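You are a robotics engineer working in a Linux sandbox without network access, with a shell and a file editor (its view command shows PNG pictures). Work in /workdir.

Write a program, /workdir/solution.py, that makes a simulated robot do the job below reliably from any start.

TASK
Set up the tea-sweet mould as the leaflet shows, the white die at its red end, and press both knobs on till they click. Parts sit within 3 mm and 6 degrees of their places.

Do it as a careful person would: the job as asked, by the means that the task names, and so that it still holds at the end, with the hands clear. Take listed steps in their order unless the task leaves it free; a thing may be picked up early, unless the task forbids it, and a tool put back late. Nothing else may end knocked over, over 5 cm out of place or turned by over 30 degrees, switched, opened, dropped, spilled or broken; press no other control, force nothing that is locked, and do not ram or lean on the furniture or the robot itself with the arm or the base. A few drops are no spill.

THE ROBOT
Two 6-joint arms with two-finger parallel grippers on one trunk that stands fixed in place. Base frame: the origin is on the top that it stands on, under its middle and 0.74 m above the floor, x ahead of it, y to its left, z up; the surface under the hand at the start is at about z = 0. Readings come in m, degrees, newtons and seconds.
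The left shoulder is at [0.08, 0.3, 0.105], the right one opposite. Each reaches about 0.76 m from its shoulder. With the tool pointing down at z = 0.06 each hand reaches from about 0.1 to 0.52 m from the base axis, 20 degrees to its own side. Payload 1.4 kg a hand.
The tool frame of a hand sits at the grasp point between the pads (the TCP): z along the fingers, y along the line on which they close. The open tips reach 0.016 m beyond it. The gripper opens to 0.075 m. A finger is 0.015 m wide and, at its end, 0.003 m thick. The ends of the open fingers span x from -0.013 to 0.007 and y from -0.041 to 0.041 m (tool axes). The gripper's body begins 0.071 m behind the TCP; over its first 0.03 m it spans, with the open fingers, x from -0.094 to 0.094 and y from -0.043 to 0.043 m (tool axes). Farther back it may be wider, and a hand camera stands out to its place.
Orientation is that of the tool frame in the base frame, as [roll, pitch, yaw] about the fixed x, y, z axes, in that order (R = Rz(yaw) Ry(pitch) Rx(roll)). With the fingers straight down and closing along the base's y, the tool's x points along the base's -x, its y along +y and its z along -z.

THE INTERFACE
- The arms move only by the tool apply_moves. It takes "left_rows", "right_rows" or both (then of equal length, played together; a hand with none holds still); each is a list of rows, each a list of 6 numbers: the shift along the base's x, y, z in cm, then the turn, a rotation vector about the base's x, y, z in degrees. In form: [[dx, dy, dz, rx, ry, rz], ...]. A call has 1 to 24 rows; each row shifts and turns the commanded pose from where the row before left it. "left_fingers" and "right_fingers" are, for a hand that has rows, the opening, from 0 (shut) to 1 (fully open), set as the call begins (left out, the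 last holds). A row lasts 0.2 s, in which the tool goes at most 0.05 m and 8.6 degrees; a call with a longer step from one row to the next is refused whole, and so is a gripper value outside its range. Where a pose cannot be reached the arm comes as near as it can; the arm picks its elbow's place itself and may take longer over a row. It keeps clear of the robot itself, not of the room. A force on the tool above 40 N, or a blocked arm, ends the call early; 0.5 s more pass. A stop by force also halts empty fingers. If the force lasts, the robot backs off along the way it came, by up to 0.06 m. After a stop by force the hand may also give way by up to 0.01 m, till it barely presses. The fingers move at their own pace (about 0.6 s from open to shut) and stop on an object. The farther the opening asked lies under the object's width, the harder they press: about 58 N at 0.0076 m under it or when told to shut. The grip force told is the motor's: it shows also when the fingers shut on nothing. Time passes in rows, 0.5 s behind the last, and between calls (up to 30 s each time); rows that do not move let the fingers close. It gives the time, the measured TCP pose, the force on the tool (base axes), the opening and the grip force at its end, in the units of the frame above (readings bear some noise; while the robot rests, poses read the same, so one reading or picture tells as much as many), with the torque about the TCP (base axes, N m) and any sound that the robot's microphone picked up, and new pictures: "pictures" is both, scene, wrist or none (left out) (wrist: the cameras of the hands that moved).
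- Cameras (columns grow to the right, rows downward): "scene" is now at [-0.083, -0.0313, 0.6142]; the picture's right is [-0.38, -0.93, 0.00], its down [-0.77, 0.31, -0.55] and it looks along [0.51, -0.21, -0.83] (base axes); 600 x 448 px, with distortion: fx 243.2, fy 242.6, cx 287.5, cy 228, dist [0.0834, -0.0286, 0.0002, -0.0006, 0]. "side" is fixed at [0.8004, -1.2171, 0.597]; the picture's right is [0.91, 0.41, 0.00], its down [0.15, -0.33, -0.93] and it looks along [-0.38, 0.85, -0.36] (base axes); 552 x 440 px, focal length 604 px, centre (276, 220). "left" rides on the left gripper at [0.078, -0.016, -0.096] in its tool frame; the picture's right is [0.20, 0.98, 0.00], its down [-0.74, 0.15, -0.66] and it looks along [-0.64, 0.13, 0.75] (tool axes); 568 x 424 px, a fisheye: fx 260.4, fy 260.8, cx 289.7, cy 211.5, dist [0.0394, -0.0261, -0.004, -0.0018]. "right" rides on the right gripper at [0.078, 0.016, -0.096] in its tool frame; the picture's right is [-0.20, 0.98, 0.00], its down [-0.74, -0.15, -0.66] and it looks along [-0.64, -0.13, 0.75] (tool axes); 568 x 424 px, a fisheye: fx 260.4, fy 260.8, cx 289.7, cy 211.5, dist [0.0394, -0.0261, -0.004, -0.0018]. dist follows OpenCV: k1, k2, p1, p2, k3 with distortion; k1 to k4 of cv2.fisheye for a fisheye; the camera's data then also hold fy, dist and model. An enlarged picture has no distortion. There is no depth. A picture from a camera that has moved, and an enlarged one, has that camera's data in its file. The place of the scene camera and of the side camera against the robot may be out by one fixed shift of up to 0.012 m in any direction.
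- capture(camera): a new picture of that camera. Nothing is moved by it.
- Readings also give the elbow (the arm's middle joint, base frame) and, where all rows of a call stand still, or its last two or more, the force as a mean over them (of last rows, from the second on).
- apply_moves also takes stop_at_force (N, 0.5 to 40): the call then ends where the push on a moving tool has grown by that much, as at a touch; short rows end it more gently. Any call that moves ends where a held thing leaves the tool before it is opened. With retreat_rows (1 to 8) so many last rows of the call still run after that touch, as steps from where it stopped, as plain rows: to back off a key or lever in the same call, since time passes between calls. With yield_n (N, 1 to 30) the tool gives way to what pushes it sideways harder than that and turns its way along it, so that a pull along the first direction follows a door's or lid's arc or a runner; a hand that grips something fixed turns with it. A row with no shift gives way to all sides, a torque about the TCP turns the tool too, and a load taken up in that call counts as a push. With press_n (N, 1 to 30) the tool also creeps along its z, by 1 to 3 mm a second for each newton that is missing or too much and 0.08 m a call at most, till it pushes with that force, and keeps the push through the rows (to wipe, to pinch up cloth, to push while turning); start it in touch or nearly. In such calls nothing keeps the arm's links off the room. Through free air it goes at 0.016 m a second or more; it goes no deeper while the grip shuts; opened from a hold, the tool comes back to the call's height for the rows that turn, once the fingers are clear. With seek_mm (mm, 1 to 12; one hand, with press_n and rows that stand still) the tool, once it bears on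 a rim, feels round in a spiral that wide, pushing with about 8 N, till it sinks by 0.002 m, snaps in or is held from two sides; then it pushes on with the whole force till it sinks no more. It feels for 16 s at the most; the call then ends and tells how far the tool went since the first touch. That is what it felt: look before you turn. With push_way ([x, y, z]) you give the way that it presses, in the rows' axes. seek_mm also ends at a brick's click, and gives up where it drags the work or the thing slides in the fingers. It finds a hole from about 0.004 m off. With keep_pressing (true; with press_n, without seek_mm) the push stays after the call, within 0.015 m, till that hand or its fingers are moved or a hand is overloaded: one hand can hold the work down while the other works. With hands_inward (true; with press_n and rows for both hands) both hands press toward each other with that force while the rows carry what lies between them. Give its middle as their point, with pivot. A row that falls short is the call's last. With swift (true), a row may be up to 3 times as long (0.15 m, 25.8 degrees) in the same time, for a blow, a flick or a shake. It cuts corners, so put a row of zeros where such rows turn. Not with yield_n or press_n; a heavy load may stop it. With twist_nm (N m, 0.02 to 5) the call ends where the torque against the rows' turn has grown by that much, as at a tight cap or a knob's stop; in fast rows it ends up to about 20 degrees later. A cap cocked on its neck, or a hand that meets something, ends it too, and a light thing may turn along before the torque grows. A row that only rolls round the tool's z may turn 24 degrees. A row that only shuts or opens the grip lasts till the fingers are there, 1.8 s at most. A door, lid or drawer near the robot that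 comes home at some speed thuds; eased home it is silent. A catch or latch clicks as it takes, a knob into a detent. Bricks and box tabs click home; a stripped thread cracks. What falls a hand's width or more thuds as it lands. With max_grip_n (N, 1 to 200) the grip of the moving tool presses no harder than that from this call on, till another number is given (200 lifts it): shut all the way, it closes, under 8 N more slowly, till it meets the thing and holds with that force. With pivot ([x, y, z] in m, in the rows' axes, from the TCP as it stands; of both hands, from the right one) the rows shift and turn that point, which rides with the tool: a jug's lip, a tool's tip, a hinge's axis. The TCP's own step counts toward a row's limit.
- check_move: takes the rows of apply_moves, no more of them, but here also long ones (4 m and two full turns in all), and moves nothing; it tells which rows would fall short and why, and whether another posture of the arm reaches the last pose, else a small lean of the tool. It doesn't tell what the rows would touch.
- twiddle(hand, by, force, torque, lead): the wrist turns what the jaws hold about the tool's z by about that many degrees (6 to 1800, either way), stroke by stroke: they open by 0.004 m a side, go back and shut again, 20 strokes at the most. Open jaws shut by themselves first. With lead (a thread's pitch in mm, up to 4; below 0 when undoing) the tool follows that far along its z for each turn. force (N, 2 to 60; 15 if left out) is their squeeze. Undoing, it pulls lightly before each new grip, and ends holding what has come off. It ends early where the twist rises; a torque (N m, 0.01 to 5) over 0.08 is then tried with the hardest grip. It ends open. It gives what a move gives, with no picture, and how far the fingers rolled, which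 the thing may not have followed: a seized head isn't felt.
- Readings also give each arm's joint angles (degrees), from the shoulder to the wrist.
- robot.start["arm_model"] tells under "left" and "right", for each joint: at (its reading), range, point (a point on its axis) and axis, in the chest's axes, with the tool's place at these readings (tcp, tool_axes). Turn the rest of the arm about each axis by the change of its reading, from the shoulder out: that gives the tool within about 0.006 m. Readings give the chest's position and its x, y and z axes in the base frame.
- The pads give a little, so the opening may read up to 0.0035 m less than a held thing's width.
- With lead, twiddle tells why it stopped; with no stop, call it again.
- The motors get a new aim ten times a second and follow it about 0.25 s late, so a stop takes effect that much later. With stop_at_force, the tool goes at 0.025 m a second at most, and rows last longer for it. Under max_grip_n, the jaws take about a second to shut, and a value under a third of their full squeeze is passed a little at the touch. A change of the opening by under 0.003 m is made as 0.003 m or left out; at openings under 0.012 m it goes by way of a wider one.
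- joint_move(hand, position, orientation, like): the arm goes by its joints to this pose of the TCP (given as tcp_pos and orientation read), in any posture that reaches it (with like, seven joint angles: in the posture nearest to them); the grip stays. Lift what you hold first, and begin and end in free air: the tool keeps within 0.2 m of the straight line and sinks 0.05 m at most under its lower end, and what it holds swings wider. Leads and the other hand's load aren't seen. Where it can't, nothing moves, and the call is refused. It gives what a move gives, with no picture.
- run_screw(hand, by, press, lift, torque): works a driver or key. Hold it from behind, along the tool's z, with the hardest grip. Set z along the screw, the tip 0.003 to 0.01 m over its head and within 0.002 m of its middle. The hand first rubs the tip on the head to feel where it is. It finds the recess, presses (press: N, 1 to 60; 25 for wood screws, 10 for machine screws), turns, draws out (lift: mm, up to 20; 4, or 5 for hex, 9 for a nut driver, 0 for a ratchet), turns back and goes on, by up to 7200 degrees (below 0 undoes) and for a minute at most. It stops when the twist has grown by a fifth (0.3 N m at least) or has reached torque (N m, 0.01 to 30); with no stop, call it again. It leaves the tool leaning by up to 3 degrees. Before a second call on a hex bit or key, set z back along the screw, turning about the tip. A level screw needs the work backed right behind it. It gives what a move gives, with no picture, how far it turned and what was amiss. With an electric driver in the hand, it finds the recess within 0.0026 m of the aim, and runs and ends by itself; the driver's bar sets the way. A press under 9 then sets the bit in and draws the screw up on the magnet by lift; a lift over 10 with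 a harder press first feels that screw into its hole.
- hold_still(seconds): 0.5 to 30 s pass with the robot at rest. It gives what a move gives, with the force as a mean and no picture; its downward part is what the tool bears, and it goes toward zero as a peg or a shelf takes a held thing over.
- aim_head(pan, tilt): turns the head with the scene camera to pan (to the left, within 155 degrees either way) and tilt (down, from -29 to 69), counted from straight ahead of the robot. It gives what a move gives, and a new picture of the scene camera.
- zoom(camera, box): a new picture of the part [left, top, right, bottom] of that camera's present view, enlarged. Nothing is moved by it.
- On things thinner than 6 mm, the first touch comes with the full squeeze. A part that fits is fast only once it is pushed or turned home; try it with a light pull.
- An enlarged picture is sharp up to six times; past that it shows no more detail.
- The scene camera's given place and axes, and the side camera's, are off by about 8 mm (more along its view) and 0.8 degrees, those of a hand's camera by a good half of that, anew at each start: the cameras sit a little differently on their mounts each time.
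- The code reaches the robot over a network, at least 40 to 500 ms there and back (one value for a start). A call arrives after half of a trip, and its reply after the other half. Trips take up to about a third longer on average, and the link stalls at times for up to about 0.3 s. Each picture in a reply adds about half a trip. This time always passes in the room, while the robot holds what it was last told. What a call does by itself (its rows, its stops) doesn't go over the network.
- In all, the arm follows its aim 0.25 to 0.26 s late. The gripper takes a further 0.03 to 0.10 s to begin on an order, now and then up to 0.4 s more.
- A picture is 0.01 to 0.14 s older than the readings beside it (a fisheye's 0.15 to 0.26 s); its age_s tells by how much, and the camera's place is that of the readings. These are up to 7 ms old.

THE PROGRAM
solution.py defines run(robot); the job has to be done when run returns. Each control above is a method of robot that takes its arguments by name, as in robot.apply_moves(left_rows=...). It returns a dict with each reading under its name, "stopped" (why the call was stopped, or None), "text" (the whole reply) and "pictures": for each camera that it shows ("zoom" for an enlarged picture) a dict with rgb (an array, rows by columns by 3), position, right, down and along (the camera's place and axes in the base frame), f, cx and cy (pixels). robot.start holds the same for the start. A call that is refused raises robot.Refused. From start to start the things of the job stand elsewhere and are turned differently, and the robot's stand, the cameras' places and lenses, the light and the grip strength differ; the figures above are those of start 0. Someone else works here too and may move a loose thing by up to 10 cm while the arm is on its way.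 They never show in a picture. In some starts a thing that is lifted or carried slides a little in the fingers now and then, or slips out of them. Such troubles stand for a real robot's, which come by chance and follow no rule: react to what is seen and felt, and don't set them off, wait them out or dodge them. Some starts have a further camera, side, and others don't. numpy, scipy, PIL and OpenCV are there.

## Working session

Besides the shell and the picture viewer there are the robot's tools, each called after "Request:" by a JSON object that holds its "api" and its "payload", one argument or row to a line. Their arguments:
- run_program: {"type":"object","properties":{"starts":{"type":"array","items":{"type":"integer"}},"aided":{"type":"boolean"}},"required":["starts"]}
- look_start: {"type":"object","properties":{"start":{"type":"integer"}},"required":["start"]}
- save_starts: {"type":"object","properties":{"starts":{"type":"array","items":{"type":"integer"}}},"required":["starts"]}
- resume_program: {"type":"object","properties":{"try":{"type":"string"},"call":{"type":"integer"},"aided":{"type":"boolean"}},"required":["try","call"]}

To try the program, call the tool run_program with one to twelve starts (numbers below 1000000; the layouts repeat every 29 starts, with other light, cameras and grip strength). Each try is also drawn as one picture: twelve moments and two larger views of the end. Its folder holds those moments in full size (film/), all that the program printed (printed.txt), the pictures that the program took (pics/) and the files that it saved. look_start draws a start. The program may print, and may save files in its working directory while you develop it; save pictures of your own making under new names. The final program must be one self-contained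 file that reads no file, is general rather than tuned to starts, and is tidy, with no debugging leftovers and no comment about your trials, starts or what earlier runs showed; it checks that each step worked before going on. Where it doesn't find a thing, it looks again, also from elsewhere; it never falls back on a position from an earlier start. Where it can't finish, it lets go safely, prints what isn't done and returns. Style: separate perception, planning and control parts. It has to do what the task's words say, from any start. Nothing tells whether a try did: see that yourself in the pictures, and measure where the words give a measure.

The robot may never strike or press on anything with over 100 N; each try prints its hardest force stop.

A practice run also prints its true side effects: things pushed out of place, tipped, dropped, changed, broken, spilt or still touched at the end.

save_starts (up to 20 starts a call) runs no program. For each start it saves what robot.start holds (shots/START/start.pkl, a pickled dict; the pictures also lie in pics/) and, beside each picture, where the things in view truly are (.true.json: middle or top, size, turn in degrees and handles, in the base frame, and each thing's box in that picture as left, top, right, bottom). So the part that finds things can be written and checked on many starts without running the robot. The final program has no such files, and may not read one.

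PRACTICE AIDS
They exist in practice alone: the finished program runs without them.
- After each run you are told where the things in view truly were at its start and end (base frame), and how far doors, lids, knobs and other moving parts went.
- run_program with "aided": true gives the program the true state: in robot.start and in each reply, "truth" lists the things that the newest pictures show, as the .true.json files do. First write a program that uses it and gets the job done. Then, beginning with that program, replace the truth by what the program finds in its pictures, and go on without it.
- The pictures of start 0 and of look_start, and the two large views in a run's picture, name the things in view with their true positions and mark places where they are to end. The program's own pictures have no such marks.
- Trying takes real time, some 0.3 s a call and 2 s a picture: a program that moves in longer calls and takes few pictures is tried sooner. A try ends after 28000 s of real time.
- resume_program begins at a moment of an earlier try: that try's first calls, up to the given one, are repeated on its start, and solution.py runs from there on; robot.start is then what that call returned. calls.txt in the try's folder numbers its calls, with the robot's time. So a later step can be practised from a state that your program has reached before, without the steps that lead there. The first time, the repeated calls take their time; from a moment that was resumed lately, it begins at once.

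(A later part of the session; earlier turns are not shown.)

```bash
cd /workdir && cat src/a_geometry.py src/b_kinematics.py
```

```text
import itertools
from dataclasses import dataclass

import cv2
import numpy as np
from scipy.optimize import least_squares
from scipy.spatial import ConvexHull

# =====================================================================================================
# Geometry (metres and radians; a pose is a 4 x 4 matrix)
# =====================================================================================================

MM = 0.001
DEG = np.pi / 180
X, Y, UP = np.eye(3)


def unit(v):
    v = np.asarray(v, float)
    return v / np.maximum(np.linalg.norm(v, axis=-1, keepdims=True), 1e-12)


def rot(vector):
    return cv2.Rodrigues(np.asarray(vector, float))[0]


def rotvec(R):
    return cv2.Rodrigues(np.ascontiguousarray(R[:3, :3]))[0].ravel()


def pose(R=None, p=(0, 0, 0)):
    T = np.eye(4)
    if R is not None:
        T[:3, :3] = R
    T[:3, 3] = p
    return T


def flat_pose(x, y, z=0.0, yaw=0.0):
    return pose(rot(UP * yaw), (x, y, z))


def inv(T):
    return pose(T[:3, :3].T, -T[:3, :3].T @ T[:3, 3])


def apply(T, points):
    return np.asarray(points, float) @ T[:3, :3].T + T[:3, 3]


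def twist(xi):
    """The pose for a shift xi[:3] and a rotation vector xi[3:]."""
    return pose(rot(xi[3:]), xi[:3])


def untwist(T):
    return np.r_[T[:3, 3], rotvec(T)]


def shifted(T, shift):
    return pose(T[:3, :3], T[:3, 3] + shift)


def gap(A, B):
    """The distance between the origins of two poses."""
    return np.linalg.norm(A[:3, 3] - B[:3, 3])


def alike(A, B, distance, angle):
    return gap(A, B) < distance and np.linalg.norm(rotvec(inv(A) @ B)) < angle


def levelled(T):
    return flat_pose(T[0, 3], T[1, 3], 0, yaw_of(T))


def camera_pose(picture):
    return pose(rot(rotvec(np.array([picture["right"], picture["down"], picture["along"]]).T)), picture["position"])


def yaw_of(T):
    return np.arctan2(T[1, 0], T[0, 0])


def wrap(angle, period=2 * np.pi):
    return (angle + period / 2) % period - period / 2


def from_euler(degrees):
    roll, pitch, yaw = np.radians(degrees)
    return rot(UP * yaw) @ rot(Y * pitch) @ rot(X * roll)


def to_euler(R):
    return np.degrees([np.arctan2(R[2, 1], R[2, 2]), np.arcsin(np.clip(-R[2, 0], -1, 1)), yaw_of(R)])


class Kinematics:
    """One arm: a yaw joint, three parallel pitch joints, a sideways wrist joint and a roll joint."""

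    JOINTS = [0, 1, 3, 4, 5, 6]

    def __init__(self, model, chest):
        self.at = np.radians(model["at"])[self.JOINTS]
        self.limits = np.radians(model["range"])[self.JOINTS]
        self.points = apply(chest, np.array(model["point"])[self.JOINTS])
        self.axes = unit(np.array(model["axis"])[self.JOINTS] @ chest[:3, :3].T)
        self.tool = chest @ pose(rot(rotvec(np.array(model["tool_axes"]).T)), model["tcp"])
        self.foot = self.points[0] * (1, 1, 0)
        self.out = unit(np.cross(self.axes[1], UP))
        # The wrist point is where the last two axes cross.
        wrist = self.points[5] + self.axes[5] * ((self.points[4] - self.points[5]) @ self.axes[5])
        self.wrist_in_tool = apply(inv(self.tool), wrist)
        chain = [self._in_plane(p - self.foot, self.out) for p in (*self.points[1:4], wrist)]
        self.shoulder = chain[0]
        self.links = np.diff(chain)
        straight = self.at[2] - np.angle(self.links[1] / self.links[0])
        self.limits[2, 0] = straight + 12 * DEG

    @staticmethod
    def _in_plane(v, out):
        """A vector of the arm's plane as a complex number whose angle grows with the pitch joints."""
        return complex(v[2], v @ out)

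    def forward(self, q):
        T = np.eye(4)
        for axis, point, turn in zip(self.axes, self.points, q - self.at):
            R = rot(axis * turn)
            T = T @ pose(R, point - R @ point)
        return T @ self.tool

    def inverse(self, T, bend=0.0):
        """The elbow-up joint angles for a tool pose, or for the nearest that leaves the elbow bent by `bend`."""
        wrist = apply(T, self.wrist_in_tool) - self.foot
        out = unit(wrist * (1, 1, 0))
        swing = np.arctan2(np.cross(self.out, out)[2], self.out @ out)
        R = rot(-UP * swing) @ T[:3, :3] @ self.tool[:3, :3].T
        pitch_axis, side_axis, roll_axis = self.axes[3:]
        roll_now = R @ roll_axis
        side = np.arcsin(np.clip(roll_now @ pitch_axis, -1, 1)) - np.arcsin(roll_axis @ pitch_axis)
        side *= np.sign(np.cross(side_axis, roll_axis) @ pitch_axis)
        pitch = np.angle(self._in_plane(roll_now, self.out) / self._in_plane(roll_axis, self.out))
        roll = rotvec(rot(-side_axis * side) @ rot(-pitch_axis * pitch) @ R) @ roll_axis
        span = self._in_plane(wrist, out) - self.links[2] * np.exp(1j * pitch) - self.shoulder
        upper, fore = abs(self.links[:2])
        span *= min(1, abs(upper + fore * np.exp(1j * bend)) / abs(span))
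        cosine = (abs(span) ** 2 + upper ** 2 - fore ** 2) / (2 * upper * abs(span))
        elbow = span / abs(span) * upper * np.exp(-1j * np.arccos(np.clip(cosine, -1, 1)))
        first, second = np.angle(elbow / self.links[0]), np.angle((span - elbow) / self.links[1])
        return wrap(self.at + (swing * self.axes[0][2], first, second - first, pitch - second, side, roll))

    def slack(self, q):
        """How far each joint is from its nearer limit."""
        return np.minimum(q - self.limits[:, 0], self.limits[:, 1] - q)


class ArmModel:
    """Where a hand and its camera truly are for given readings: each joint reads off by a fixed angle
    and droops under the arm's weight, and the arm and its camera sit a little off their given places."""

    def __init__(self, start, hand):
        self.hand = hand
        self.kinematics = Kinematics(start["arm_model"][hand], pose(np.array(start["chest axes"]).T, start["chest position"]))
        self.given_mount = inv(self.read_pose(start)) @ camera_pose(start["pictures"][hand])
        self.offsets = np.zeros(6)
        self.mount_error = np.eye(4)
        self.stand = np.eye(4)

    def read_pose(self, reply):
        return pose(from_euler(reply[self.hand + "_orientation"]), reply[self.hand + "_tcp_pos"])

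    @property
    def foot(self):
        return apply(self.stand, self.kinematics.foot) * (1, 1, 0)

    def errors(self, q):
        upper_arm, hand = np.sin(q[1]), np.sin(q[1:4].sum())
        return self.offsets + np.radians((0, 0.6 * upper_arm + 0.13 * hand, 0.13 * hand, 0.7 * hand, 0.7 * np.cos(q[4]), 0))

    def tool(self, q):
        return self.stand @ self.kinematics.forward(q + self.errors(q))

    def camera(self, q):
        return self.tool(q) @ self.given_mount @ self.mount_error

    def joints(self, T, bend=0.0):
        q = self.kinematics.inverse(inv(self.stand) @ T, bend)
        return q - self.errors(q - self.offsets)

    def nearest_joints(self, T):
        return np.clip(self.joints(T, 16 * DEG), *(self.kinematics.limits + (DEG, -DEG)).T)
```

```bash
cd /workdir && cat src/g_arm.py
```

```text
# =====================================================================================================
# Control
# =====================================================================================================

class Arm:
    """Moves one arm to true poses, and keeps its readings. A move that is stopped raises a Mishap."""

    ROWS = 24
    SHAKE = np.radians((0.8, 1.1, -1.0, 0.8, 0.9, 0.9))

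    def __init__(self, robot, hand):
        self.robot, self.hand = robot, hand
        self.model = ArmModel(robot.start, hand)
        self.take(robot.start)
        self.command = self.model.read_pose(robot.start)
        self.adrift = True          # the robot's aim may differ from `command`
        self.bias = np.zeros(6)     # what the joints sag
        self.load = None

    def take(self, reply):
        self.reply = reply
        self.q = self.model.kinematics.inverse(self.model.read_pose(reply))
        self.opening = reply[self.hand + "_gripper_width"]

    @property
    def tool(self):
        return self.model.tool(self.q)

    @property
    def held(self):
        return self.tool @ inv(self.load.hold)

    def grips(self, kind):
        return abs(self.opening - kind.width + 1.2 * MM) < 3 * MM and self.reply[self.hand + "_gripper_force"] > 10

    def accept(self, reply, aim_known=True):
        self.take(reply)
        if reply["stopped"] or not aim_known:
            self.command, self.adrift = self.model.read_pose(reply), True
        dbg_reply(self, reply) #DBG
        if reply["stopped"]:
            raise Mishap(f"the {self.hand} arm was stopped: {reply['stopped']}")

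    def call(self, rows, **options):
        rows = {self.hand + "_rows": np.asarray(rows, float).tolist()}
        self.accept(self.robot.apply_moves(**rows, **options), "press_n" not in options)

    def swing(self, q):
        """Lets the robot find its own way to a posture, in free air."""
        T = self.model.kinematics.forward(q)
        reply = self.robot.joint_move(hand=self.hand, position=T[:3, 3].tolist(), orientation=to_euler(T).tolist(),
                                      like=np.degrees(np.insert(q, 2, 0)).tolist())
        self.command, self.adrift = T, False
        self.accept(reply)

    def play(self, postures):
        """Commands one posture per row."""
        for i in range(0, len(postures), self.ROWS):
            poses = [self.command, *map(self.model.kinematics.forward, postures[i:i + self.ROWS])]
            self.command = poses[-1]
            self.call([np.r_[(B[:3, 3] - A[:3, 3]) * 100, np.degrees(rotvec(B @ inv(A)))] for A, B in zip(poses, poses[1:])])

    def follow(self, path, pace=0.028):
        """Goes along a path of postures, at most `pace` metres a row."""
        path = np.array(between([self.model.kinematics.inverse(self.command), *(q + self.bias for q in path)], 3 * DEG))
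        poses = [self.model.kinematics.forward(q) for q in path]
        lengths = [max(gap(a, b), np.linalg.norm(rotvec(inv(a) @ b)) * 0.25, 1e-9) for a, b in zip(poses, poses[1:])]
        run = np.r_[0, np.cumsum(lengths)]
        marks = np.linspace(0, run[-1], int(np.ceil(run[-1] / pace)) + 1)[1:]
        self.play([*np.stack([np.interp(marks, run, joint) for joint in path.T], -1), path[-1], path[-1]])

    def straight(self, T, pace=0.012):
        """Goes to a true tool pose in a straight line."""
        start = self.tool
        turn, shift = rotvec(T @ inv(start)), T[:3, 3] - start[:3, 3]
        shares = np.linspace(0, 1, int(np.linalg.norm(shift) / 0.01) + 2)[1:]
        self.follow([self.model.nearest_joints(pose(rot(turn * s) @ start[:3, :3], start[:3, 3] + shift * s))
                     for s in shares], pace)

    def plumb(self, T, height, step=1.3 * MM, linger=4, shake=(0.8, 0.5)):
        """Goes along the vertical through the tool pose T to this height above it, and gives the height reached.

        The joints are shaken a little on the way, which frees them from their friction.
        """
        start = self.tool[2, 3] - T[2, 3]
        heights = np.r_[np.linspace(start, height, int(abs(height - start) / step) + 2)[1:], [height] * linger]
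        postures = [self.model.nearest_joints(shifted(T, UP * z)) + self.bias for z in heights]
        sizes = np.linspace(*shake, len(heights)) * (-1) ** np.arange(len(heights))
        self.play([q + self.SHAKE * size for q, size in zip(postures, sizes)] + postures[-1:] * 2)
        return self.tool[2, 3] - T[2, 3]

    def settle(self, T, tolerance, tries=2):
        """Comes to rest within `tolerance` of a true tool pose in free air, from above."""
        if self.adrift:
            self.swing(self.model.kinematics.inverse(self.command))
        goal, over = self.model.nearest_joints(T), shifted(T, UP * max(self.tool[2, 3] - T[2, 3], 0))
        if gap(self.tool, over) > 8 * MM or np.linalg.norm(rotvec(inv(T) @ self.tool)) > 3 * DEG:
            self.straight(over)
        for _ in range(tries):
            self.plumb(T, 0.0, 5 * MM, 15, (1.0, 0.2))
            dbg("settle", [], [], (self.tool[:3, 3] - T[:3, 3]) * 1000, np.degrees(self.q - goal), np.degrees(self.bias)) #DBG
            if abs(goal - self.q).max() > 1.8 * DEG:
                self.bias, self.adrift = np.zeros(6), True
                raise Mishap(f"something holds the {self.hand} hand back")
            self.bias = np.clip(self.bias + 0.5 * (goal - self.q), -DEG, DEG)
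            if gap(self.tool, T) < tolerance:
                break

    def relax(self):
        """Stops pushing on whatever the hand touches."""
        self.play([self.q + self.bias] * 2)

    def grip(self, opening):
        self.call(np.zeros((4, 6)), **{self.hand + "_fingers": float(np.clip(opening / MAX_OPENING, 0, 1))})

    def press(self, force, rows, **options):
        """Pushes straight down with this force."""
        self.call(np.zeros((rows, 6)), press_n=force, push_way=[0, 0, -1], **options)
```

```bash
cd /workdir && cat src/h_job.py
```

```text
class Job:
    """Does the leaflet's steps one by one, and checks each before it goes on."""

    HOVER = 0.065
    TRIES = 8
    HEAD_AIMS = ((-15, 58), (-30, 52), (0, 52))

    def __init__(self, robot):
        self.robot = robot
        self.steps = leaflet_steps()
        self.world = World(self.steps)
        self.arms = [Arm(robot, "right"), Arm(robot, "left")]
        self.eyes = Eyes(robot, self.world)
        self.planner = Planner(self.world, self.arms)
        self.active = None      # the arm that is out over the table

    # ----- getting about -----

    def travel(self, arm, q):
        if self.active not in (None, arm):
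            self.park()
        self.active = arm
        arm.follow(self.planner.route(arm, q))

    def park(self):
        if self.active:
            self.travel(self.active, self.planner.parking(self.active))
            self.active = None

    # ----- getting to know the table -----

    def prepare(self):
        if self.world.mould is None:
            for arm in self.arms:
                arm.swing(self.planner.parking(arm))
        self.park()
        for pan, tilt in self.HEAD_AIMS:
            self.robot.aim_head(pan=pan, tilt=tilt)
            if self.eyes.find_fixtures():
                break
        else:
            raise Mishap("the mould and its leaflet are not in sight")
        right, left = self.arms
        self.calibrate(right, (0.012, 0.012, DEG))
        self.park()
        self.eyes.register_scene()
        self.eyes.survey()
        self.calibrate(left, (0.0005, 0.0005, 0.1 * DEG))

    def calibrate(self, arm, mould_spread):
        guess, moulds, fingers = self.world.mould, [], []
        for q in self.planner.viewpoints(arm):
            self.travel(arm, q)
            self.eyes.sight_mould(arm, moulds, fingers)
            if moulds:
                self.world.move_mould(calibrate(arm.model, moulds, fingers, guess, mould_spread))
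            if len(moulds) == 6:
                break
        dbg("calibrated", [], [], len(moulds), len(fingers), np.degrees(arm.model.offsets), untwist(arm.model.mount_error) * S6, self.world.mould[:2, 3] * 1000, yaw_of(self.world.mould) / DEG) #DBG
        if len(moulds) < 3:
            raise Mishap(f"the {arm.hand} hand's camera does not find the mould")

    def find(self, step):
        """A loose part for this step. If none is known, the hands' cameras search the table."""
        def known():
            return [part for part in self.world.loose(step.kind) if part.T is not None]

        if not known():
            for arm, q in self.planner.lookouts(self.eyes.hiding_places()):
                self.travel(arm, q)
                self.eyes.look_around(arm)
                if known():
                    break
            else:
                raise Mishap(f"no {step.kind.name} is to be found")
        return min(known(), key=lambda part: gap(part.T, self.world.mould @ step.seat))

    # ----- taking a part -----

    def look_at(self, arm, part):
        if not self.eyes.look_at(arm, part):
            raise Mishap(f"the {part.kind.name} is not where it was")

    def approach(self, part, step):
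        """Brings an open hand just over the part. Gives the plan for it, and the hand's height over its grip."""
        plan = None
        for _ in range(7):
            last, plan = plan, self.planner.transfer(part, step, self.eyes.bare, plan)
            if plan is None:
                raise Mishap(f"no hand can take the {part.kind.name}")
            arm, seen = plan.arm, part.T
            dbg("plan " + part.kind.name, [], [], arm.hand, round(plan.cost, 2), np.degrees(arm.model.joints(plan.pick)), "tilt", np.degrees(np.arcsin(plan.hold[0, 2])), plan.hold[:3, 3] * 1000, None if plan.spot is None else plan.spot[:3, 3]) #DBG
            if not (last and last.arm is arm and alike(last.pick, plan.pick, 20 * MM, 17 * DEG)):
                self.travel(arm, arm.model.nearest_joints(shifted(plan.pick, UP * self.HOVER)))
                if abs(arm.opening - wide_opening(part.kind)) > 3 * MM:
                    arm.grip(wide_opening(part.kind))
                self.look_at(arm, part)
                continue
            height = apply(seen, part.kind.solid.vertices)[:, 2].max() - apply(plan.pick, Hand.TIP)[:, 2].min() + 8 * MM
            arm.settle(shifted(plan.pick, UP * height), 2 * MM)
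            self.look_at(arm, part)
            if alike(seen, part.T, 6 * MM, 6 * DEG):
                plan.pick = part.T @ inv(seen) @ plan.pick
                return plan, height
            plan = None
        raise Mishap(f"the {part.kind.name} does not stay in one place")

    def pick(self, part, step):
        """Takes the part, and gives the plan that it was taken for."""
        plan, height = self.approach(part, step)
        arm, kind = plan.arm, part.kind
        part.T = None
        for stage in (max(height - 20 * MM, 4 * MM), 0.0):
            if arm.plumb(plan.pick, stage, 2 * MM, 2 if stage else 8, (0.8, 0.7 if stage else 0.3)) > stage + 5.5 * MM:
                raise Mishap(f"the fingers met something on their way to the {kind.name}")
        arm.grip(0)
        dbg("grip", [], [], arm.opening * 1000, arm.reply[arm.hand + "_gripper_force"], (arm.tool[:3, 3] - plan.pick[:3, 3]) * 1000) #DBG
        if not arm.grips(kind):
            arm.grip(wide_opening(kind))
            raise Mishap(f"the fingers missed the {kind.name}")
        hold = plan.hold @ inv(plan.pick) @ arm.tool
        arm.load = Load(part, pose(plan.hold[:3, :3] if kind.round else hold[:3, :3], hold[:3, 3] * (1, 0, 1)))
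        return plan

    # ----- setting a part down -----

    def carry(self, arm, goal, entry, offset):
        """Brings the held part to this offset from `goal`, and gives the turn of it that the hand is set for."""
        kind, hold = arm.load.part.kind, arm.load.hold
        T = self.planner.placing(arm, kind, hold, goal, entry)[1]
        if T is None:
            raise Mishap(f"the hand has no room to set the {kind.name} down")
        self.travel(arm, arm.model.nearest_joints(shifted(T, offset)))
        if not arm.grips(kind):
            raise Mishap(f"the {kind.name} has slipped out")
        return inv(goal) @ T @ inv(hold)

    def let_go(self, arm):
        kind, arm.load = arm.load.part.kind, None
        arm.relax()
        arm.grip(loose_opening(kind))
        arm.plumb(arm.tool, 0.05, 4 * MM, 0, (0.7, 0.7))

    def set_down(self, arm, spot):
        part = arm.load.part
        T = spot @ self.carry(arm, spot, 0.0, UP * 0.025) @ arm.load.hold
        arm.settle(shifted(T, UP * 10 * MM), 3 * MM, 1)
        arm.plumb(T, -4 * MM, shake=(0.7, 0.3))
        part.T = self.eyes.at_rest(part.kind, arm.held)
        dbg("set down", [], [], part.T[:3, 3] * 1000, arm.reply[arm.hand + "_contact_force"]) #DBG
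        self.let_go(arm)

    # ----- putting a part into the mould -----

    def present(self, arm, step):
        """Carries the held part to the mould and measures both. Gives the mould's pose and the part's seat in it."""
        for _ in range(3):
            mould, hold = self.world.mould, arm.load.hold
            offset = UP * (step.entry + 20 * MM)
            if step.kind is BOARD:      # held straight over the mould, the board would hide it
                offset = offset + UP * 10 * MM - mould[:3, 1] * 0.085
            seat = step.seat @ self.carry(arm, mould @ step.seat, step.entry, offset)
            base = self.eyes.inspect(arm, mould, spreads(6, 1.5))
            if not base.good(60, 0.6):
                raise Mishap("the mould is not where it was")
            self.world.move_mould(base.T)
            if alike(hold, arm.load.hold, 5 * MM, 4 * DEG) and alike(mould, base.T, 12 * MM, 4 * DEG):
                return base.T, seat
        raise Mishap(f"the {step.kind.name} does not stay put in the fingers")

    def line_up(self, arm, step, mould, seat):
        """Brings the held part to rest just over its seat. Gives the mould's pose as measured from there."""
        solid = step.kind.solid
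        foot, height = solid.vertices[solid.vertices[:, 2] < -solid.half[-1] + MM], step.entry + 4 * MM + 0.025 * solid.half[0]
        tolerance = 0.8 * MM + 0.003 * solid.half[0]
        for _ in range(3):
            arm.settle(shifted(mould @ seat @ arm.load.hold, UP * height), tolerance)
            mould = self.eyes.inspect(arm, mould, spreads(1, 0.25)).T
            miss = np.linalg.norm((apply(inv(mould @ seat) @ arm.held, foot) - foot)[:, :2], axis=1).max()
            dbg("aim", [], [], miss * 1000, untwist(inv(mould @ seat) @ arm.held) * S6) #DBG
            if miss < tolerance:
                break
        return mould

    def push_in(self, arm, step, goal):
        """Lowers the held part into its seat; `goal` is the tool's pose there. Tells whether it got home."""
        caught = step.entry - 3.5 * MM
        height = arm.plumb(goal, step.entry - 8 * MM, 1.0 * MM, 6, (0.7, 0.9))
        dbg("entered", [], [], height * 1000, untwist(inv(goal @ inv(arm.load.hold)) @ arm.held) * S6, arm.reply[arm.hand + "_contact_force"]) #DBG
        if height > caught:
            return False
        height = arm.plumb(goal, -3 * MM, 1.5 * MM, 6, (0.7, 0.7))
        dbg("pushed", [], [], height * 1000, untwist(inv(goal @ inv(arm.load.hold)) @ arm.held) * S6, arm.reply[arm.hand + "_contact_force"]) #DBG
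        if step.kind is KNOB:
            arm.press(25, 20)
            height = arm.tool[2, 3] - goal[2, 3]
            dbg("pressed", [], [], height * 1000, untwist(inv(goal @ inv(arm.load.hold)) @ arm.held) * S6, arm.reply[arm.hand + "_contact_force"]) #DBG
        return height < 3 * MM

    def insert(self, arm, step):
        part = arm.load.part
        mould, seat = self.present(arm, step)
        for _ in range(3):
            mould = self.line_up(arm, step, mould, seat)
            goal = mould @ seat @ arm.load.hold
            if self.push_in(arm, step, goal):
                break
            arm.plumb(goal, step.entry + 12 * MM, 3 * MM, 0)
        else:
            raise Mishap(f"the {step.title} does not go into its place")
        self.let_go(arm)
        found = self.eyes.check(arm, step.kind, seat, mould)
        if found is None or not alike(seat, found, 2.5 * MM, 4 * DEG):
            raise Mishap(f"the {step.title} does not sit in its place")
        part.seat = seat @ flat_pose((inv(seat) @ found)[0, 3] * (step.kind is STICK), 0)
        self.world.move_mould(self.world.mould)

    # ----- the whole job -----

    def do(self, step):
        for _ in range(3):
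            plan = self.pick(self.find(step), step)
            if plan.spot is None:
                return self.insert(plan.arm, step)
            self.set_down(plan.arm, plan.spot)
        raise Mishap(f"no grip brings the {step.title} to its place")

    def clear_hands(self):
        """Sets down what is held, and takes the hand away from the table."""
        arm = self.active
        if arm:
            arm.relax()
            if arm.load and not arm.grips(arm.load.part.kind):
                arm.load = None
            if arm.load:
                self.set_down(arm, self.planner.lay_by(arm, self.eyes.bare))
            self.park()

    def recover(self):
        if self.eyes.ready:
            self.clear_hands()
            self.eyes.survey()

    def persist(self, task):
        """Tries a task until it works, with a fresh look at the table after each mishap."""
        for attempt in range(self.TRIES):
            try:
                if attempt:
                    self.recover()
                task()
                return True
            except Exception as mishap:
                print("Trouble:", mishap)
                dbg_trace(mishap) #DBG
        return False

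    def run(self):
        left = list(self.steps)
        if dbg_resume(self, left) or self.persist(self.prepare): #DBG
        if self.persist(self.prepare): #FINAL
            while left and self.persist(lambda: self.do(left[0])):
                left.pop(0)
                dbg_checkpoint(self, left) #DBG
        self.persist(self.clear_hands)
        print("Not done: " + ", ".join(step.title for step in left) if left else "The mould is set up.")


def run(robot):
    robot = dbg_wrap(robot) #DBG
    Job(robot).run()
```

```bash
cd /workdir && cat src/c_shapes.py
```

```text
class Box:
    def __init__(self, size, centre=(0, 0, 0)):
        self.half, self.centre = np.array(size) * MM / 2, np.array(centre) * MM
        self.vertices = self.centre + self.half * list(itertools.product((-1, 1), repeat=3))

    def distance(self, points):
        d = abs(points - self.centre) - self.half
        return np.linalg.norm(np.maximum(d, 0), axis=-1) + np.minimum(d.max(-1), 0)


class Cylinder:
    """An upright turned body, from (radius, height) pairs. Distances are to the plain cylinder around it."""

    def __init__(self, *profile):
        radii, heights = np.array(profile).T * MM
        self.half, self.centre = np.array((radii.max(), np.ptp(heights) / 2)), UP * (heights.max() + heights.min()) / 2
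        self.vertices = np.vstack([circle((0, 0, z), radius, 48)[0] for radius, z in profile])

    def distance(self, points):
        p = points - self.centre
        d = np.stack([np.hypot(p[..., 0], p[..., 1]), abs(p[..., 2])], -1) - self.half
        return np.linalg.norm(np.maximum(d, 0), axis=-1) + np.minimum(d.max(-1), 0)


class Hull:
    def __init__(self, vertices):
        self.vertices = np.array(vertices) * MM
        self.planes = ConvexHull(self.vertices).equations

    def distance(self, points):
        return (points @ self.planes[:, :3].T + self.planes[:, 3]).max(-1)


def line(a, b, count):
    """Points and tangents of a straight edge that is given in mm."""
    a, b = np.array(a) * MM, np.array(b) * MM
    return a + (np.arange(count)[:, None] + 0.5) / count * (b - a), np.tile(unit(b - a), (count, 1))


def circle(centre, radius, count):
    """Points and tangents of a level rim that is given in mm."""
    a = (np.arange(count) + 0.5) / count * 2 * np.pi
    return (centre + radius * np.c_[np.cos(a), np.sin(a), 0 * a]) * MM, np.c_[-np.sin(a), np.cos(a), 0 * a]


def joined(edges):
    return tuple(map(np.vstack, zip(*edges)))


def outline(vertices, eye, count):
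    """Points and tangents along the silhouette of a convex body, clockwise as the eye sees it."""
    rays = vertices - eye
    along = unit(unit(rays).mean(0))
    right = unit(np.cross(along, X if abs(along[0]) < 0.9 else Y))
    flat = rays @ np.c_[right, np.cross(along, right)] / np.maximum(rays @ along, 1e-3)[:, None]
    ring = cv2.convexHull((flat * 1000).astype(np.float32), returnPoints=False).ravel()
    corners = vertices[np.r_[ring, ring[0]]]
    run = np.r_[0, np.cumsum(np.linalg.norm(np.diff(unit(corners - eye), axis=0), axis=1))]
    at = (np.arange(count) + 0.5) / count * run[-1]
    points = np.stack([np.interp(at, run, column) for column in corners.T], -1)
    return points, unit(np.diff(corners, axis=0)[np.searchsorted(run, at) - 1])


def skin(vertices, spacing):
    """Points that cover the surface of a convex body."""
    points = []
    for corners in vertices[ConvexHull(vertices).simplices]:
        n = int(np.ptp(corners, axis=0).max() / spacing * 2) + 1
        points.append(np.array([(i, j, n - i - j) for i in range(n + 1) for j in range(n + 1 - i)]) @ corners / n)
    points = np.vstack([vertices] + points)
    return points[np.unique(np.round(points / spacing), axis=0, return_index=True)[1]]


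# =====================================================================================================
# The parts, as the leaflet shows them, and the hand (sizes in mm)
# =====================================================================================================

DIE_ORDER = ("white", "yellow", "green", "pink", "blue", "black")
SOCKETS = (-105, -63, -21, 21, 63, 105)
GROOVES = (-135, 135)
PEGS = (-160, 160)
MOULD_TOP, SOCKET_DEPTH, GROOVE_DEPTH, PEG_TOP = 28, 11, 6, 76
TRAY_FLOOR = 7 * MM
ON_SIDE = rot(X * np.pi / 2)


class Kind:
    """A convex part with its origin in its middle. It may rest in any of the attitudes `rests`."""

    solid_colour = True

    def __init__(self, name, colour, solid, rests=(np.eye(3),)):
        self.name, self.colour, self.solid, self.rests = name, colour, solid, rests
        self.round = isinstance(solid, Cylinder)
        self.width = np.ptp(solid.vertices[:, 1])
        self.skin = skin(solid.vertices, max(7 * MM, self.width / 6))
        self.turns = [flat_pose(0, 0, 0, yaw) for yaw in np.radians(np.arange(0, 360, 15 if self.round else 180))]

    def depth(self, R):
        """How far the part reaches below its origin in this attitude."""
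        return -(self.solid.vertices @ R[2, :3]).min()

    def edges(self, eye):
        return outline(self.solid.vertices, eye, 90)

    def probes(self, eye):
        """Points that show the part's colour, and points just beside it that do not."""
        points, tangents = outline(self.solid.vertices, eye, 28)
        outward = unit(np.cross(tangents, points - eye))
        return np.vstack([points - outward * 3 * MM, points[::2] * 0.4]), points + outward * 4 * MM


class Bar(Kind):
    """A glossy square bar. A face that is seen at a glancing angle only mirrors what lies around it."""

    def edges(self, eye):
        half, corners = self.solid.half, self.solid.vertices
        seen = (abs(eye) - half) / np.linalg.norm(eye) > 0.2
        return outline(corners[((corners * eye > 0) & seen).any(1) | ~seen.any()], eye, 90)


class Die(Kind):
    """A flower die. Its flower is on its upper face, which has a sharp rim."""

    FACE = 18.85

    def __init__(self, colour):
        solid = Cylinder((13, -self.FACE), (14, 1.4 - self.FACE), (14, self.FACE - 2.8), (12, self.FACE))
        super().__init__(colour + " die", colour, solid, (np.eye(3), ON_SIDE))

    def edges(self, eye):
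        points, tangents = circle((0, 0, self.FACE), 12, 44)
        near = (points[:, :2] @ unit(eye[:2]) > 2 * MM) & (eye[2] > (self.FACE + 8) * MM)
        return joined([super().edges(eye), (points[near], tangents[near])])


class Plank(Kind):
    """A long piece of wood that is known by its top face and the holes in it."""

    solid_colour = False

    def __init__(self, name, colour, solid, holes):
        super().__init__(name, colour, solid)
        self.holes = holes
        self.x, self.y = solid.half[:2] / MM
        self.bottom, self.top = solid.vertices[[0, -1], 2] / MM

    def long_edges(self, y):
        return [line((-self.x, y, self.top), (self.x, y, self.top), 56)]

    def edge_list(self, eye):
        x, y = self.x, self.y
        edges = [circle((at, 0, self.top), radius, int(12 + radius)) for at, radius in self.holes]
        for s in (-1, 1):
            edges += self.long_edges(s * y) + [line((s * x, -y, self.top), (s * x, y, self.top), 14)]
            if s * eye[1] > (y + 25) * MM:
                edges.append(line((-x, s * y, self.bottom), (x, s * y, self.bottom), 36))
            if s * eye[0] > (x + 25) * MM:
                edges.append(line((s * x, -y, self.bottom), (s * x, y, self.bottom), 10))
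        return edges

    def edges(self, eye):
        return joined(self.edge_list(eye))

    def probes(self, eye):
        x, y = self.x - 18, self.y - 6
        inside = [line((-x, s * y, self.top), (x, s * y, self.top), 16)[0] for s in (-1, 1)]
        points, tangents = outline(self.solid.vertices, eye, 48)
        return np.vstack(inside), points + unit(np.cross(tangents, points - eye)) * 7 * MM


class Mould(Plank):
    """The base. Its origin is on the table, and its red end is at -x."""

    def __init__(self):
        super().__init__("mould", "mould wood", Box((380.3, 79.8, 25.2), (0, 0, MOULD_TOP - 12.6)),
                         [(at, 14.36) for at in SOCKETS])

    def long_edges(self, y):
        spans = ((-self.x, -144, 8), (-126, 126, 40), (144, self.x, 8))
        return [line((a, y, self.top), (b, y, self.top), count) for a, b, count in spans]

    def edge_list(self, eye):
        across = [at + side for at in GROOVES for side in (-8.8, 8.8)] + [15.7 - self.x]
        return super().edge_list(eye) + [line((x, -self.y, self.top), (x, self.y, self.top), 14) for x in across]


class Leaflet(Kind):
    """The leaflet on its stand. Its origin is the middle of its lower edge, and it leans towards +y."""

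    FACE = np.array([(-210, 0, 1), (210, 0, 1), (210, 149, 264), (-210, 149, 264)])

    def __init__(self):
        super().__init__("leaflet", "white", Hull([*self.FACE, (-210, 193, 0), (210, 193, 0)]))

    def edges(self, eye):
        return outline(self.FACE * MM, eye, 120)

    def probes(self, eye):
        middle = self.FACE.mean(0) * MM
        rim = self.edges(eye)[0][::2] - middle
        return middle + np.vstack([rim * 0.92, rim[::3] * 0.5]), middle + rim * 1.08


MOULD = Mould()
LEAFLET = Leaflet()
PEG = Kind("peg", "brass", Cylinder((6, MOULD_TOP), (6, PEG_TOP - 3), (4, PEG_TOP)))
BOARD = Plank("board", "light wood", Box((356, 54, 20)), [(at, 15.2) for at in SOCKETS] + [(at, 6.5) for at in PEGS])
STICK = Bar("stick", "rosewood", Box((120, 16, 22)), (np.eye(3), ON_SIDE))
KNOB = Kind("knob", "rosewood", Cylinder((13, -13), (13, 8.5), (10.85, 11.3), (9.15, 13)), (np.eye(3), ON_SIDE))
DIES = [Die(colour) for colour in DIE_ORDER]


class Group:
    """Pieces, each a kind and its pose, as one shape. They hide each other, and `screens` hide them too."""

    solid_colour = False
    SIGHT = np.array([1.5, 3, 5, 8, 12, 17, 23, 30, 38, 47, 58, 70, 85]) * MM

    def __init__(self, pieces, screens=()):
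        self.pieces, self.screens = pieces, screens
        self.known = []

    def edges(self, eye):
        for near, edges in self.known:
            if np.linalg.norm(near - eye) < 4 * MM:
                return edges
        self.known.append((eye, joined(self.free_edges(piece, eye) for piece in self.pieces)))
        return self.known[-1][1]

    def free_edges(self, piece, eye):
        kind, T = piece
        points, tangents = kind.edges(apply(inv(T), eye))
        points, tangents = apply(T, points), tangents @ T[:3, :3].T
        for other in (*self.pieces, *self.screens):
            if other is not piece:
                sight = points[:, None] + unit(eye - points)[:, None] * self.SIGHT[:, None]
                free = (other[0].solid.distance(apply(inv(other[1]), sight)) > 0.4 * MM + 0.03 * self.SIGHT).all(1)
                points, tangents = points[free], tangents[free]
        return points, tangents


MAX_OPENING = 75 * MM


class Hand:
    """The gripper at a given opening, in the tool frame."""

    solid_colour = False
    TIP = np.array([(7, 0, 16), (-5.5, 0, 16), (7, 2.6, 16), (-5.5, 2.6, 16),
                    (7, 0, -12), (7, 7, -12), (-29, 0, -12), (-29, 7, -12)]) * MM
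    ROOT = np.array([(7, 0, -12), (7, 7, -12), (-29, 0, -12), (-29, 7, -12), (-54, 1, -39), (-54, 19, -39),
                     (7, 2, -52), (7, 25, -52), (-54, 2, -52), (-54, 25, -52)]) * MM
    SLIDE = Box((102, 28, 19), (-43, 14, -61.5)).vertices
    PALM = Box((102, 96, 26), (-43, 0, -76)).vertices
    MOTOR = Cylinder((32, -188), (32, -88)).vertices - X * 44.5 * MM
    CAMERA = Box((30, 56, 30), (91, 0, -108)).vertices
    BRACKET = Box((90, 40, 24), (35, 0, -116)).vertices
    RIDGES = (((6.1, 2.2, 14), (6.1, 6.3, -9)), ((6.3, 7.5, -14), (6.4, 15.8, -34)),
              ((-5.5, -0.6, 14), (-27.2, 0.1, -10)), ((-30.5, 0.4, -14), (-46.9, 1.6, -32)))
    FINGER_SKIN = np.vstack([skin(TIP, 4 * MM), skin(ROOT, 7 * MM), skin(SLIDE, 16 * MM)])
    BODY_SKIN = np.vstack([skin(body, 16 * MM) for body in (PALM, MOTOR, CAMERA, BRACKET)])

    def __init__(self, opening):
        self.opening = opening

    def on_side(self, points, side):
        return (points + Y * self.opening / 2) * (1, side, 1)

    def bodies(self, sides=(-1, 1)):
        """The convex pieces that the hand's camera sees, with the fingers on these sides."""
        return ([self.on_side(piece, side) for piece in (self.TIP, self.ROOT) for side in sides]
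                + [self.on_side(self.SLIDE, side) for side in (-1, 1)] + [self.PALM])

    def skin(self):
        return np.vstack([self.on_side(self.FINGER_SKIN, side) for side in (-1, 1)] + [self.BODY_SKIN])

    def edges(self, eye):
        points, tangents = joined(line(a, b, 11) for a, b in self.RIDGES)
        return np.vstack([self.on_side(points, side) for side in (-1, 1)]), np.vstack([tangents * (1, -1, 1), tangents])


@dataclass
class Step:
    kind: Kind
    seat: np.ndarray    # the part's final pose in the mould's frame
    entry: float        # how far above its seat it first meets its hole or peg
    title: str


def leaflet_steps():
    def step(kind, along, bottom, entry, title, yaw=0.0):
        return Step(kind, flat_pose(along * MM, 0, bottom * MM + kind.depth(np.eye(3)), yaw), entry * MM, title)

    ends = ("red", "plain")
    board = MOULD_TOP - GROOVE_DEPTH + 22
    return ([step(STICK, at, MOULD_TOP - GROOVE_DEPTH, GROOVE_DEPTH, f"rest stick at the {end} end", np.pi / 2)
             for at, end in zip(GROOVES, ends)]
            + [step(die, at, MOULD_TOP - SOCKET_DEPTH, SOCKET_DEPTH, die.name) for die, at in zip(DIES, SOCKETS)]
            + [step(BOARD, 0, board, PEG_TOP - board, "six-hole board")]
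            + [step(KNOB, at, board + 20, PEG_TOP - board - 20, f"knob at the {end} end") for at, end in zip(PEGS, ends)])


@dataclass(eq=False)
class Part:
    kind: Kind
    T: np.ndarray = None        # where it was last seen; None while it is in a hand or lost
    seat: np.ndarray = None     # its pose in the mould's frame, once it is there

    def bodies(self):
        return [] if self.T is None else [apply(self.T, self.kind.solid.vertices)]


@dataclass
class Load:
    part: Part
    hold: np.ndarray            # the tool's pose in the part's frame


class Mishap(Exception):
    """Something did not go as planned."""


class World:
    """What is known of the table."""

    def __init__(self, steps):
        self.mould = self.leaflet = None
        self.parts = [Part(step.kind) for step in steps]

    def move_mould(self, T):
        self.mould = levelled(T)
        for part in self.parts:
            if part.seat is not None:
                part.T = self.mould @ part.seat

    def assembly(self):
        """The mould with all that sits in it, in the mould's frame."""
        return Group([(MOULD, np.eye(4))] + [(PEG, flat_pose(at * MM, 0)) for at in PEGS]
                     + [(part.kind, part.seat) for part in self.parts if part.seat is not None])

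    def floors(self):
        """The heights of the table, the mould and, once it is on, the board."""
        return [0.0, MOULD_TOP * MM] + [part.T[2, 3] + BOARD.top * MM for part in self.seated(BOARD)]

    def floor_at(self, points):
        x, y = abs(apply(inv(self.mould), points).T[:2] / MM)
        level = sum((x < plank.x) & (y < plank.y) for plank in (MOULD, BOARD)[:len(self.floors()) - 1])
        return np.array(self.floors())[level]

    def seated(self, kind):
        return [part for part in self.parts if part.seat is not None and part.kind is kind]

    def loose(self, kind=None):
        return [part for part in self.parts if part.seat is None and kind in (None, part.kind)]
```

```bash
cd /workdir && cat src/d_vision.py
```

```text
# =====================================================================================================
# Perception
# =====================================================================================================

# The shades of each colour against the table's: log(red / green), log(blue / green), their spread, and the
# range of log brightness. The further shades are those of shadow, sheen and mirrored wood.
COLOURS = {
    "white": [(0.06, -0.02, 0.03, -0.5, 0.8), (0.14, -0.08, 0.035, -0.8, -0.1)],
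    "black": [(0.06, 0.04, 0.06, -4.0, -0.65), (0.2, -0.08, 0.06, -4.0, -1.4), (0.33, -0.25, 0.08, -4.0, -1.75)],
    "blue": [(-0.30, 0.46, 0.16, -1.8, 0.2)],
    "green": [(-0.28, -0.26, 0.11, -1.4, 0.3)],
    "pink": [(0.40, 0.09, 0.08, -0.6, 0.5), (0.5, 0.02, 0.06, -1.0, -0.3)],
    "yellow": [(0.20, -0.95, 0.15, -1.2, 0.4)],
    "rosewood": [(0.56, -0.19, 0.09, -2.5, -0.8), (0.7, -0.42, 0.09, -2.6, -1.5), (0.42, -0.08, 0.05, -1.4, -0.7),
                 (0.31, -0.03, 0.04, -1.0, -0.5), (0.22, 0.0, 0.035, -0.7, -0.1)],
    "table": [(0.0, 0.0, 0.028, -0.7, 0.3)],
    "tray wood": [(0.35, -0.30, 0.05, -1.6, -0.55), (0.26, -0.2, 0.04, -1.1, -0.4)],
    "mould wood": [(0.34, -0.44, 0.06, -1.3, 0.3)],
    "light wood": [(0.22, -0.37, 0.06, -1.1, 0.4)],
    "red": [(1.1, -0.05, 0.25, -0.9, 0.2)],
}
PART_COLOURS = (*DIE_ORDER, "rosewood")


class View:
    """One picture, with the camera's pose T in the base frame."""

    def __init__(self, picture, T=None):
        self.T = camera_pose(picture) if T is None else T
        self.focal = np.array([picture["f"], picture.get("fy", picture["f"])])
        self.centre = np.array([picture["cx"], picture["cy"]]) - 0.5
        self.model, self.dist = picture.get("model"), picture.get("dist")
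        self.image = cv2.GaussianBlur(picture["rgb"].astype(np.float32), (0, 0), 0.7) + 4
        self.size = np.array(self.image.shape[1::-1])
        self.blind = cv2.dilate((self.image.max(2) < 14).astype(np.uint8), np.ones((15, 15))) * (self.model == "fisheye")
        self.hidden = self.blind.copy()
        self.table = None
        self._odds, self._shares = None, {}

    @property
    def eye(self):
        return self.T[:3, 3]

    def project(self, points):
        x, y, z = np.moveaxis(apply(inv(self.T), points), -1, 0)
        k = self.dist
        if self.model == "fisheye":
            r = np.hypot(x, y) + 1e-12
            angle = np.arctan2(r, z)
            scale = angle * np.polyval([*k[::-1], 1], np.minimum(angle, 1.3) ** 2) / r
        else:
            scale = 1 / np.maximum(z, 2e-3)
            if self.model == "radial":
                scale *= np.polyval([k[1], k[0], 1], np.minimum((x * x + y * y) * scale ** 2, 2.0))
        return np.stack([x * scale, y * scale], -1) * self.focal + self.centre

    def rays(self, pixels):
        flat = (np.asarray(pixels, float) - self.centre) / self.focal
        seen = np.linalg.norm(flat, axis=-1, keepdims=True) + 1e-12
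        true, k = seen, self.dist
        for _ in range(6 if self.model else 0):
            terms = [*k[::-1], 1] if self.model == "fisheye" else [k[1], k[0], 1]
            true = seen / np.polyval(terms, np.minimum(true, 1.3) ** 2)
        angle = true if self.model == "fisheye" else np.arctan(true)
        return np.concatenate([flat / seen * np.sin(angle), np.cos(angle)], -1) @ self.T[:3, :3].T

    def on_plane(self, pixels, z):
        rays = self.rays(pixels)
        return self.eye + rays * ((z - self.eye[2]) / np.minimum(rays[..., 2:], -1e-3))

    def lookup(self, image, pixels):
        x, y = np.moveaxis(np.clip(np.rint(pixels), 0, self.size - 1).astype(int), -1, 0)
        return image[y, x]

    def shows(self, pixels):
        return ((pixels > 3) & (pixels < self.size - 4)).all(-1) & (self.lookup(self.hidden, pixels) == 0)

    def hide(self, bodies):
        """Marks what these convex bodies cover, instead of what was marked before."""
        covered = np.zeros_like(self.blind)
        for vertices in bodies:
            if ((vertices - self.eye) @ self.T[:3, 2]).max() > 0.02:
                polygon = self.project(outline(vertices, self.eye, 60)[0])
                cv2.fillPoly(covered, [np.clip(polygon, -2e4, 2e4).round().astype(np.int32)], 1)
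        self.hidden = self.blind | cv2.dilate(covered, np.ones((2 * int(self.focal[0] / 200) + 3,) * 2))

    def tints(self):
        red, green, blue = np.moveaxis(cv2.GaussianBlur(self.image, (0, 0), 0.6), -1, 0)
        return np.log(np.dstack([red / green, blue / green, (red + green + blue) / 3]))

    def balance(self, known=None):
        """Takes the table's colour as the reference for all others; `known` is from this camera's last picture."""
        grid = np.stack(np.meshgrid(np.arange(0.1, 0.55, 0.005), np.arange(-0.6, 0.35, 0.005), 0.0), -1).reshape(-1, 3)
        pixels = self.project(grid)
        tints = self.lookup(self.tints(), pixels[self.shows(pixels)])
        self.table = np.array([-0.07, -0.01, 5.0]) if known is None else known
        for width in (0.2, 0.08, 0.04) if known is None else (0.04,):
            near = (np.linalg.norm(tints[:, :2] - self.table[:2], axis=1) < width) & (tints[:, 2] > self.table[2] - 0.8)
            if near.sum() > 150:
                self.table = np.r_[np.median(tints[near, :2], axis=0), np.percentile(tints[near, 2], 65)]
        return self.table

    def share(self, colour):
        """For each pixel, from 0 to 1, how surely it has this colour."""
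        if self._odds is None:
            a, b, light = np.moveaxis(self.tints() - self.table.astype(np.float32), -1, 0)

            def odds(a0, b0, spread, darkest, lightest):
                miss = ((a - a0) ** 2 + (b - b0) ** 2) / spread ** 2 + ((light - np.clip(light, darkest, lightest)) / 0.1) ** 2
                return np.square(np.square(6 / (6 + miss)))

            self._odds = {name: np.max([odds(*shade) for shade in shades], axis=0) for name, shades in COLOURS.items()}
        if colour not in self._shares:
            rivals = sum(odds * (0.3 if name in PART_COLOURS and colour in PART_COLOURS else 1)
                         for name, odds in self._odds.items() if name != colour)
            self._shares[colour] = self._odds[colour] / (self._odds[colour] + rivals + 0.002)
        return self._shares[colour]


def project_edges(view, T, shape):
    """The shape's edge points that the view shows: base-frame points, pixels and outward normals in the picture."""
    points, tangents = shape.edges(apply(inv(T), view.eye))
    points = apply(T, points)
    pixels = view.project(points)
    along = unit(view.project(points + tangents @ T[:3, :3].T * 1e-4) - pixels)
    shown = view.shows(pixels)
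    return points[shown], pixels[shown], np.c_[along[:, 1], -along[:, 0]][shown]


def find_edges(view, pixels, normals, reach, colour):
    """How far along each normal the picture's edge lies, and how clear it is. With a colour, that has to end there."""
    steps = np.arange(-np.ceil(reach) - 3, np.ceil(reach) + 3.1, 0.5)

    def profile(image):
        lines = [(pixels + side * normals[:, ::-1] * (1, -1))[:, None] + steps[:, None] * normals[:, None]
                 for side in (-1.2, 0, 1.2)]
        return sum(cv2.remap(image, at.astype(np.float32), None, cv2.INTER_LINEAR, borderMode=cv2.BORDER_REPLICATE)
                   for at in lines) / 3

    values = profile(view.image)
    slope = np.linalg.norm(values[:, 2:] - values[:, :-2], axis=2)
    before, here, after = slope[:, 4:-6], slope[:, 5:-5], slope[:, 6:-4]
    clear = np.minimum(here / (values[:, 6:-6].mean(2) + 30) / 0.1, 1) * ((here >= before) & (here > after))
    if colour:
        share = profile(view.share(colour))
        inner, outer = share[:, :-12] + share[:, 2:-10], share[:, 12:] + share[:, 10:-2]
        clear = clear * np.clip((inner - outer) * 0.7 + 0.3, 0.15, 1)
    best = (clear * (1 + 0.002 * here) * np.exp(-0.5 * (steps[6:-6] / reach) ** 2)).argmax(1)
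    a, b, c, clear = (column[np.arange(len(best)), best] for column in (before, here, after, clear))
    return steps[6:-6][best] + 0.25 * np.clip((a - c) / (a - 2 * b + c - 1e-6), -2, 2), clear


@dataclass
class Fit:
    T: np.ndarray
    information: np.ndarray     # about a shift and a turn of the shape's origin, in base axes
    matched: int                # edge points that lie on an edge of the picture
    shown: int

    @property
    def quality(self):
        return self.matched / (self.shown + 15)

    def good(self, least, share):
        return self.matched >= max(least, share * self.shown)


def fit_pose(shape, views, start, spread, prior=None, axes=None, reaches=(7, 5, 3, 2, 1.2, 0.8, 0.8)):
    """Moves a shape until its edges lie on the pictures' edges.

    `spread` tells how far it may be from `prior`: three shifts and three turns, along and about the
    frame `axes` (base axes at the shape's origin, if left out). `reaches` are search ranges in mm.
    """
    T, prior = start, start if prior is None else prior
    axes = pose(p=prior[:3, 3]) if axes is None else axes
    stiffness = np.diag(np.asarray(spread, float) ** -2)
    for reach in reaches:
        rows, misses, weights, scales = [np.zeros((0, 6))], [[]], [[]], [[]]
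        for view in views:
            points, pixels, normals = project_edges(view, T, shape)
            if len(points) == 0:
                continue
            slopes = np.stack([((view.project(points + step) - pixels) * normals).sum(1) for step in np.eye(3) * 1e-5], 1) / 1e-5
            span = np.clip(reach * MM * np.median(np.linalg.norm(slopes, axis=1)), 2, 30)
            miss, clear = find_edges(view, pixels, normals, span, shape.colour if shape.solid_colour and reach >= 2 else None)
            rows.append(np.c_[slopes, np.cross(points - axes[:3, 3], slopes)] @ np.kron(np.eye(2), axes[:3, :3]))
            misses.append(miss), weights.append(clear * (clear > 0.08)), scales.append(np.full(len(miss), span / 3.5))
        J, miss, weight, scale = np.vstack(rows), *map(np.concatenate, (misses, weights, scales))
        offset, step = untwist(inv(axes) @ T @ inv(prior) @ axes), np.zeros(6)
        for widen in (3, 2, 1, 1, 1):
            w = weight / (1 + ((miss - J @ step) / (scale * widen)) ** 2) / np.maximum(scale * 2, 0.8) ** 2
            step = np.linalg.solve(J.T * w @ J + stiffness, J.T * w @ miss - stiffness @ offset)
        T = axes @ twist(step) @ inv(axes) @ T
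    to_base = np.kron(np.eye(2), axes[:3, :3])
    to_base[:3, 3:] = np.cross(axes[:3, :3].T, T[:3, 3] - axes[:3, 3]).T
    J = J @ np.linalg.inv(to_base)
    matched = (abs(miss - J @ to_base @ step) < 1.6 * scale) & (weight > 0.15)
    return Fit(T, J.T * w @ J, int(matched.sum()), len(miss))


def turned_guesses(shape, view, T, span, count=4):
    """The likeliest poses of a shape if the camera looks up to `span` degrees off its given direction."""
    points, _, normals = project_edges(view, T, shape)
    if len(points) < 20:
        return [T]
    light = np.log(view.image + 30)
    across, down = cv2.Sobel(light, -1, 1, 0) / 8, cv2.Sobel(light, -1, 0, 1) / 8
    slopes = [np.linalg.norm(across * np.cos(a) + down * np.sin(a), axis=2) for a in np.arange(8) * np.pi / 8]
    evidence = np.dstack([cv2.GaussianBlur(np.minimum(slope, 0.06), (0, 0), view.focal[0] / 130) for slope in slopes])
    evidence = (evidence - 0.7 * evidence.mean(2, keepdims=True)) * (view.hidden == 0)[..., None]
    bins = np.rint(np.arctan2(normals[:, 1], normals[:, 0]) / np.pi * 8).astype(int) % 8
    pans, rolls = np.arange(-span, span + 0.1, 0.7), np.arange(-span, span + 0.1, 1.5)
    turns = np.radians(list(itertools.product(pans, pans, rolls)))
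    moves = [view.T @ pose(rot(turn)) @ inv(view.T) for turn in turns]
    scores = np.array([view.lookup(evidence, view.project(apply(move, points)))[np.arange(len(bins)), bins].mean()
                       for move in moves])
    guesses = []
    for _ in range(count):
        best = scores.argmax()
        guesses.append(moves[best] @ T)
        scores[np.linalg.norm(turns - turns[best], axis=1) < 3 * DEG] = -1
    return guesses


def colour_match(kind, view, T, shifts=np.zeros((1, 3))):
    """For the part at each shift of T, up to 1: how well its colour fills its outline and ends there."""
    share = view.share(kind.colour)
    means = []
    for probes, least in zip(kind.probes(apply(inv(T), view.eye)), (0.75, 0.6)):
        pixels = view.project(apply(T, probes) + shifts[:, None])
        shown = view.shows(pixels)
        means.append((view.lookup(share, pixels) * shown).sum(1) / np.maximum(shown.sum(1), least * len(probes)))
    return means[0] * (1 - means[1]) ** 1.5


def search(kind, view, allowed, floor=TRAY_FLOOR / 2, rests=(np.eye(3),)):
    """Poses in which the part may rest in this picture, with their scores. `allowed` picks the places to try."""
    mask = ((view.share(kind.colour) > 0.5) & (view.hidden == 0)).astype(np.uint8)
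    count, labels, stats, _ = cv2.connectedComponentsWithStats(cv2.morphologyEx(mask, cv2.MORPH_OPEN, np.ones((2, 2))))
    size = np.ptp(kind.solid.vertices, axis=0)
    pitch, yaw_step = (3 * MM, 15 * DEG) if kind.round else (4 * MM, 6 * DEG) if kind is STICK else (10 * MM, 4 * DEG)
    found = []
    for label in np.flatnonzero(stats[1:, 4] > 25) + 1:
        pixels = np.argwhere(labels == label)[:, ::-1]
        for rest in rests:
            height = floor + kind.depth(rest)
            if kind is LEAFLET:
                spots = view.on_plane(pixels, 0.02) * (1, 1, 0)
            else:
                spots = view.on_plane(pixels, height)
            spots = np.unique(np.round(spots[allowed(spots), :2] / pitch), axis=0) * pitch
            if len(spots) * pitch ** 2 < 0.3 * size[0] * size[1]:
                continue
            spots = spots[::len(spots) // 1500 + 1]
            middle = spots.mean(0)
            shifts = np.c_[spots - middle, np.zeros(len(spots))]
            spin = 1e-9 if kind.round and rest[2, 2] > 0.5 else 2 * np.pi if kind is LEAFLET else np.pi
            poses = [flat_pose(*middle, height, yaw) @ pose(rest) for yaw in np.arange(0, spin, yaw_step)]
            scores = np.array([colour_match(kind, view, T, shifts) for T in poses])
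            for _ in range(2):
                turn, spot = np.unravel_index(scores.argmax(), scores.shape)
                if scores[turn, spot] > 0.25:
                    found.append((scores[turn, spot], shifted(poses[turn], shifts[spot])))
                scores[:, np.linalg.norm(shifts - shifts[spot], axis=1) < size[1] * 1.3] = 0
    return sorted(found, key=lambda hit: -hit[0])
```

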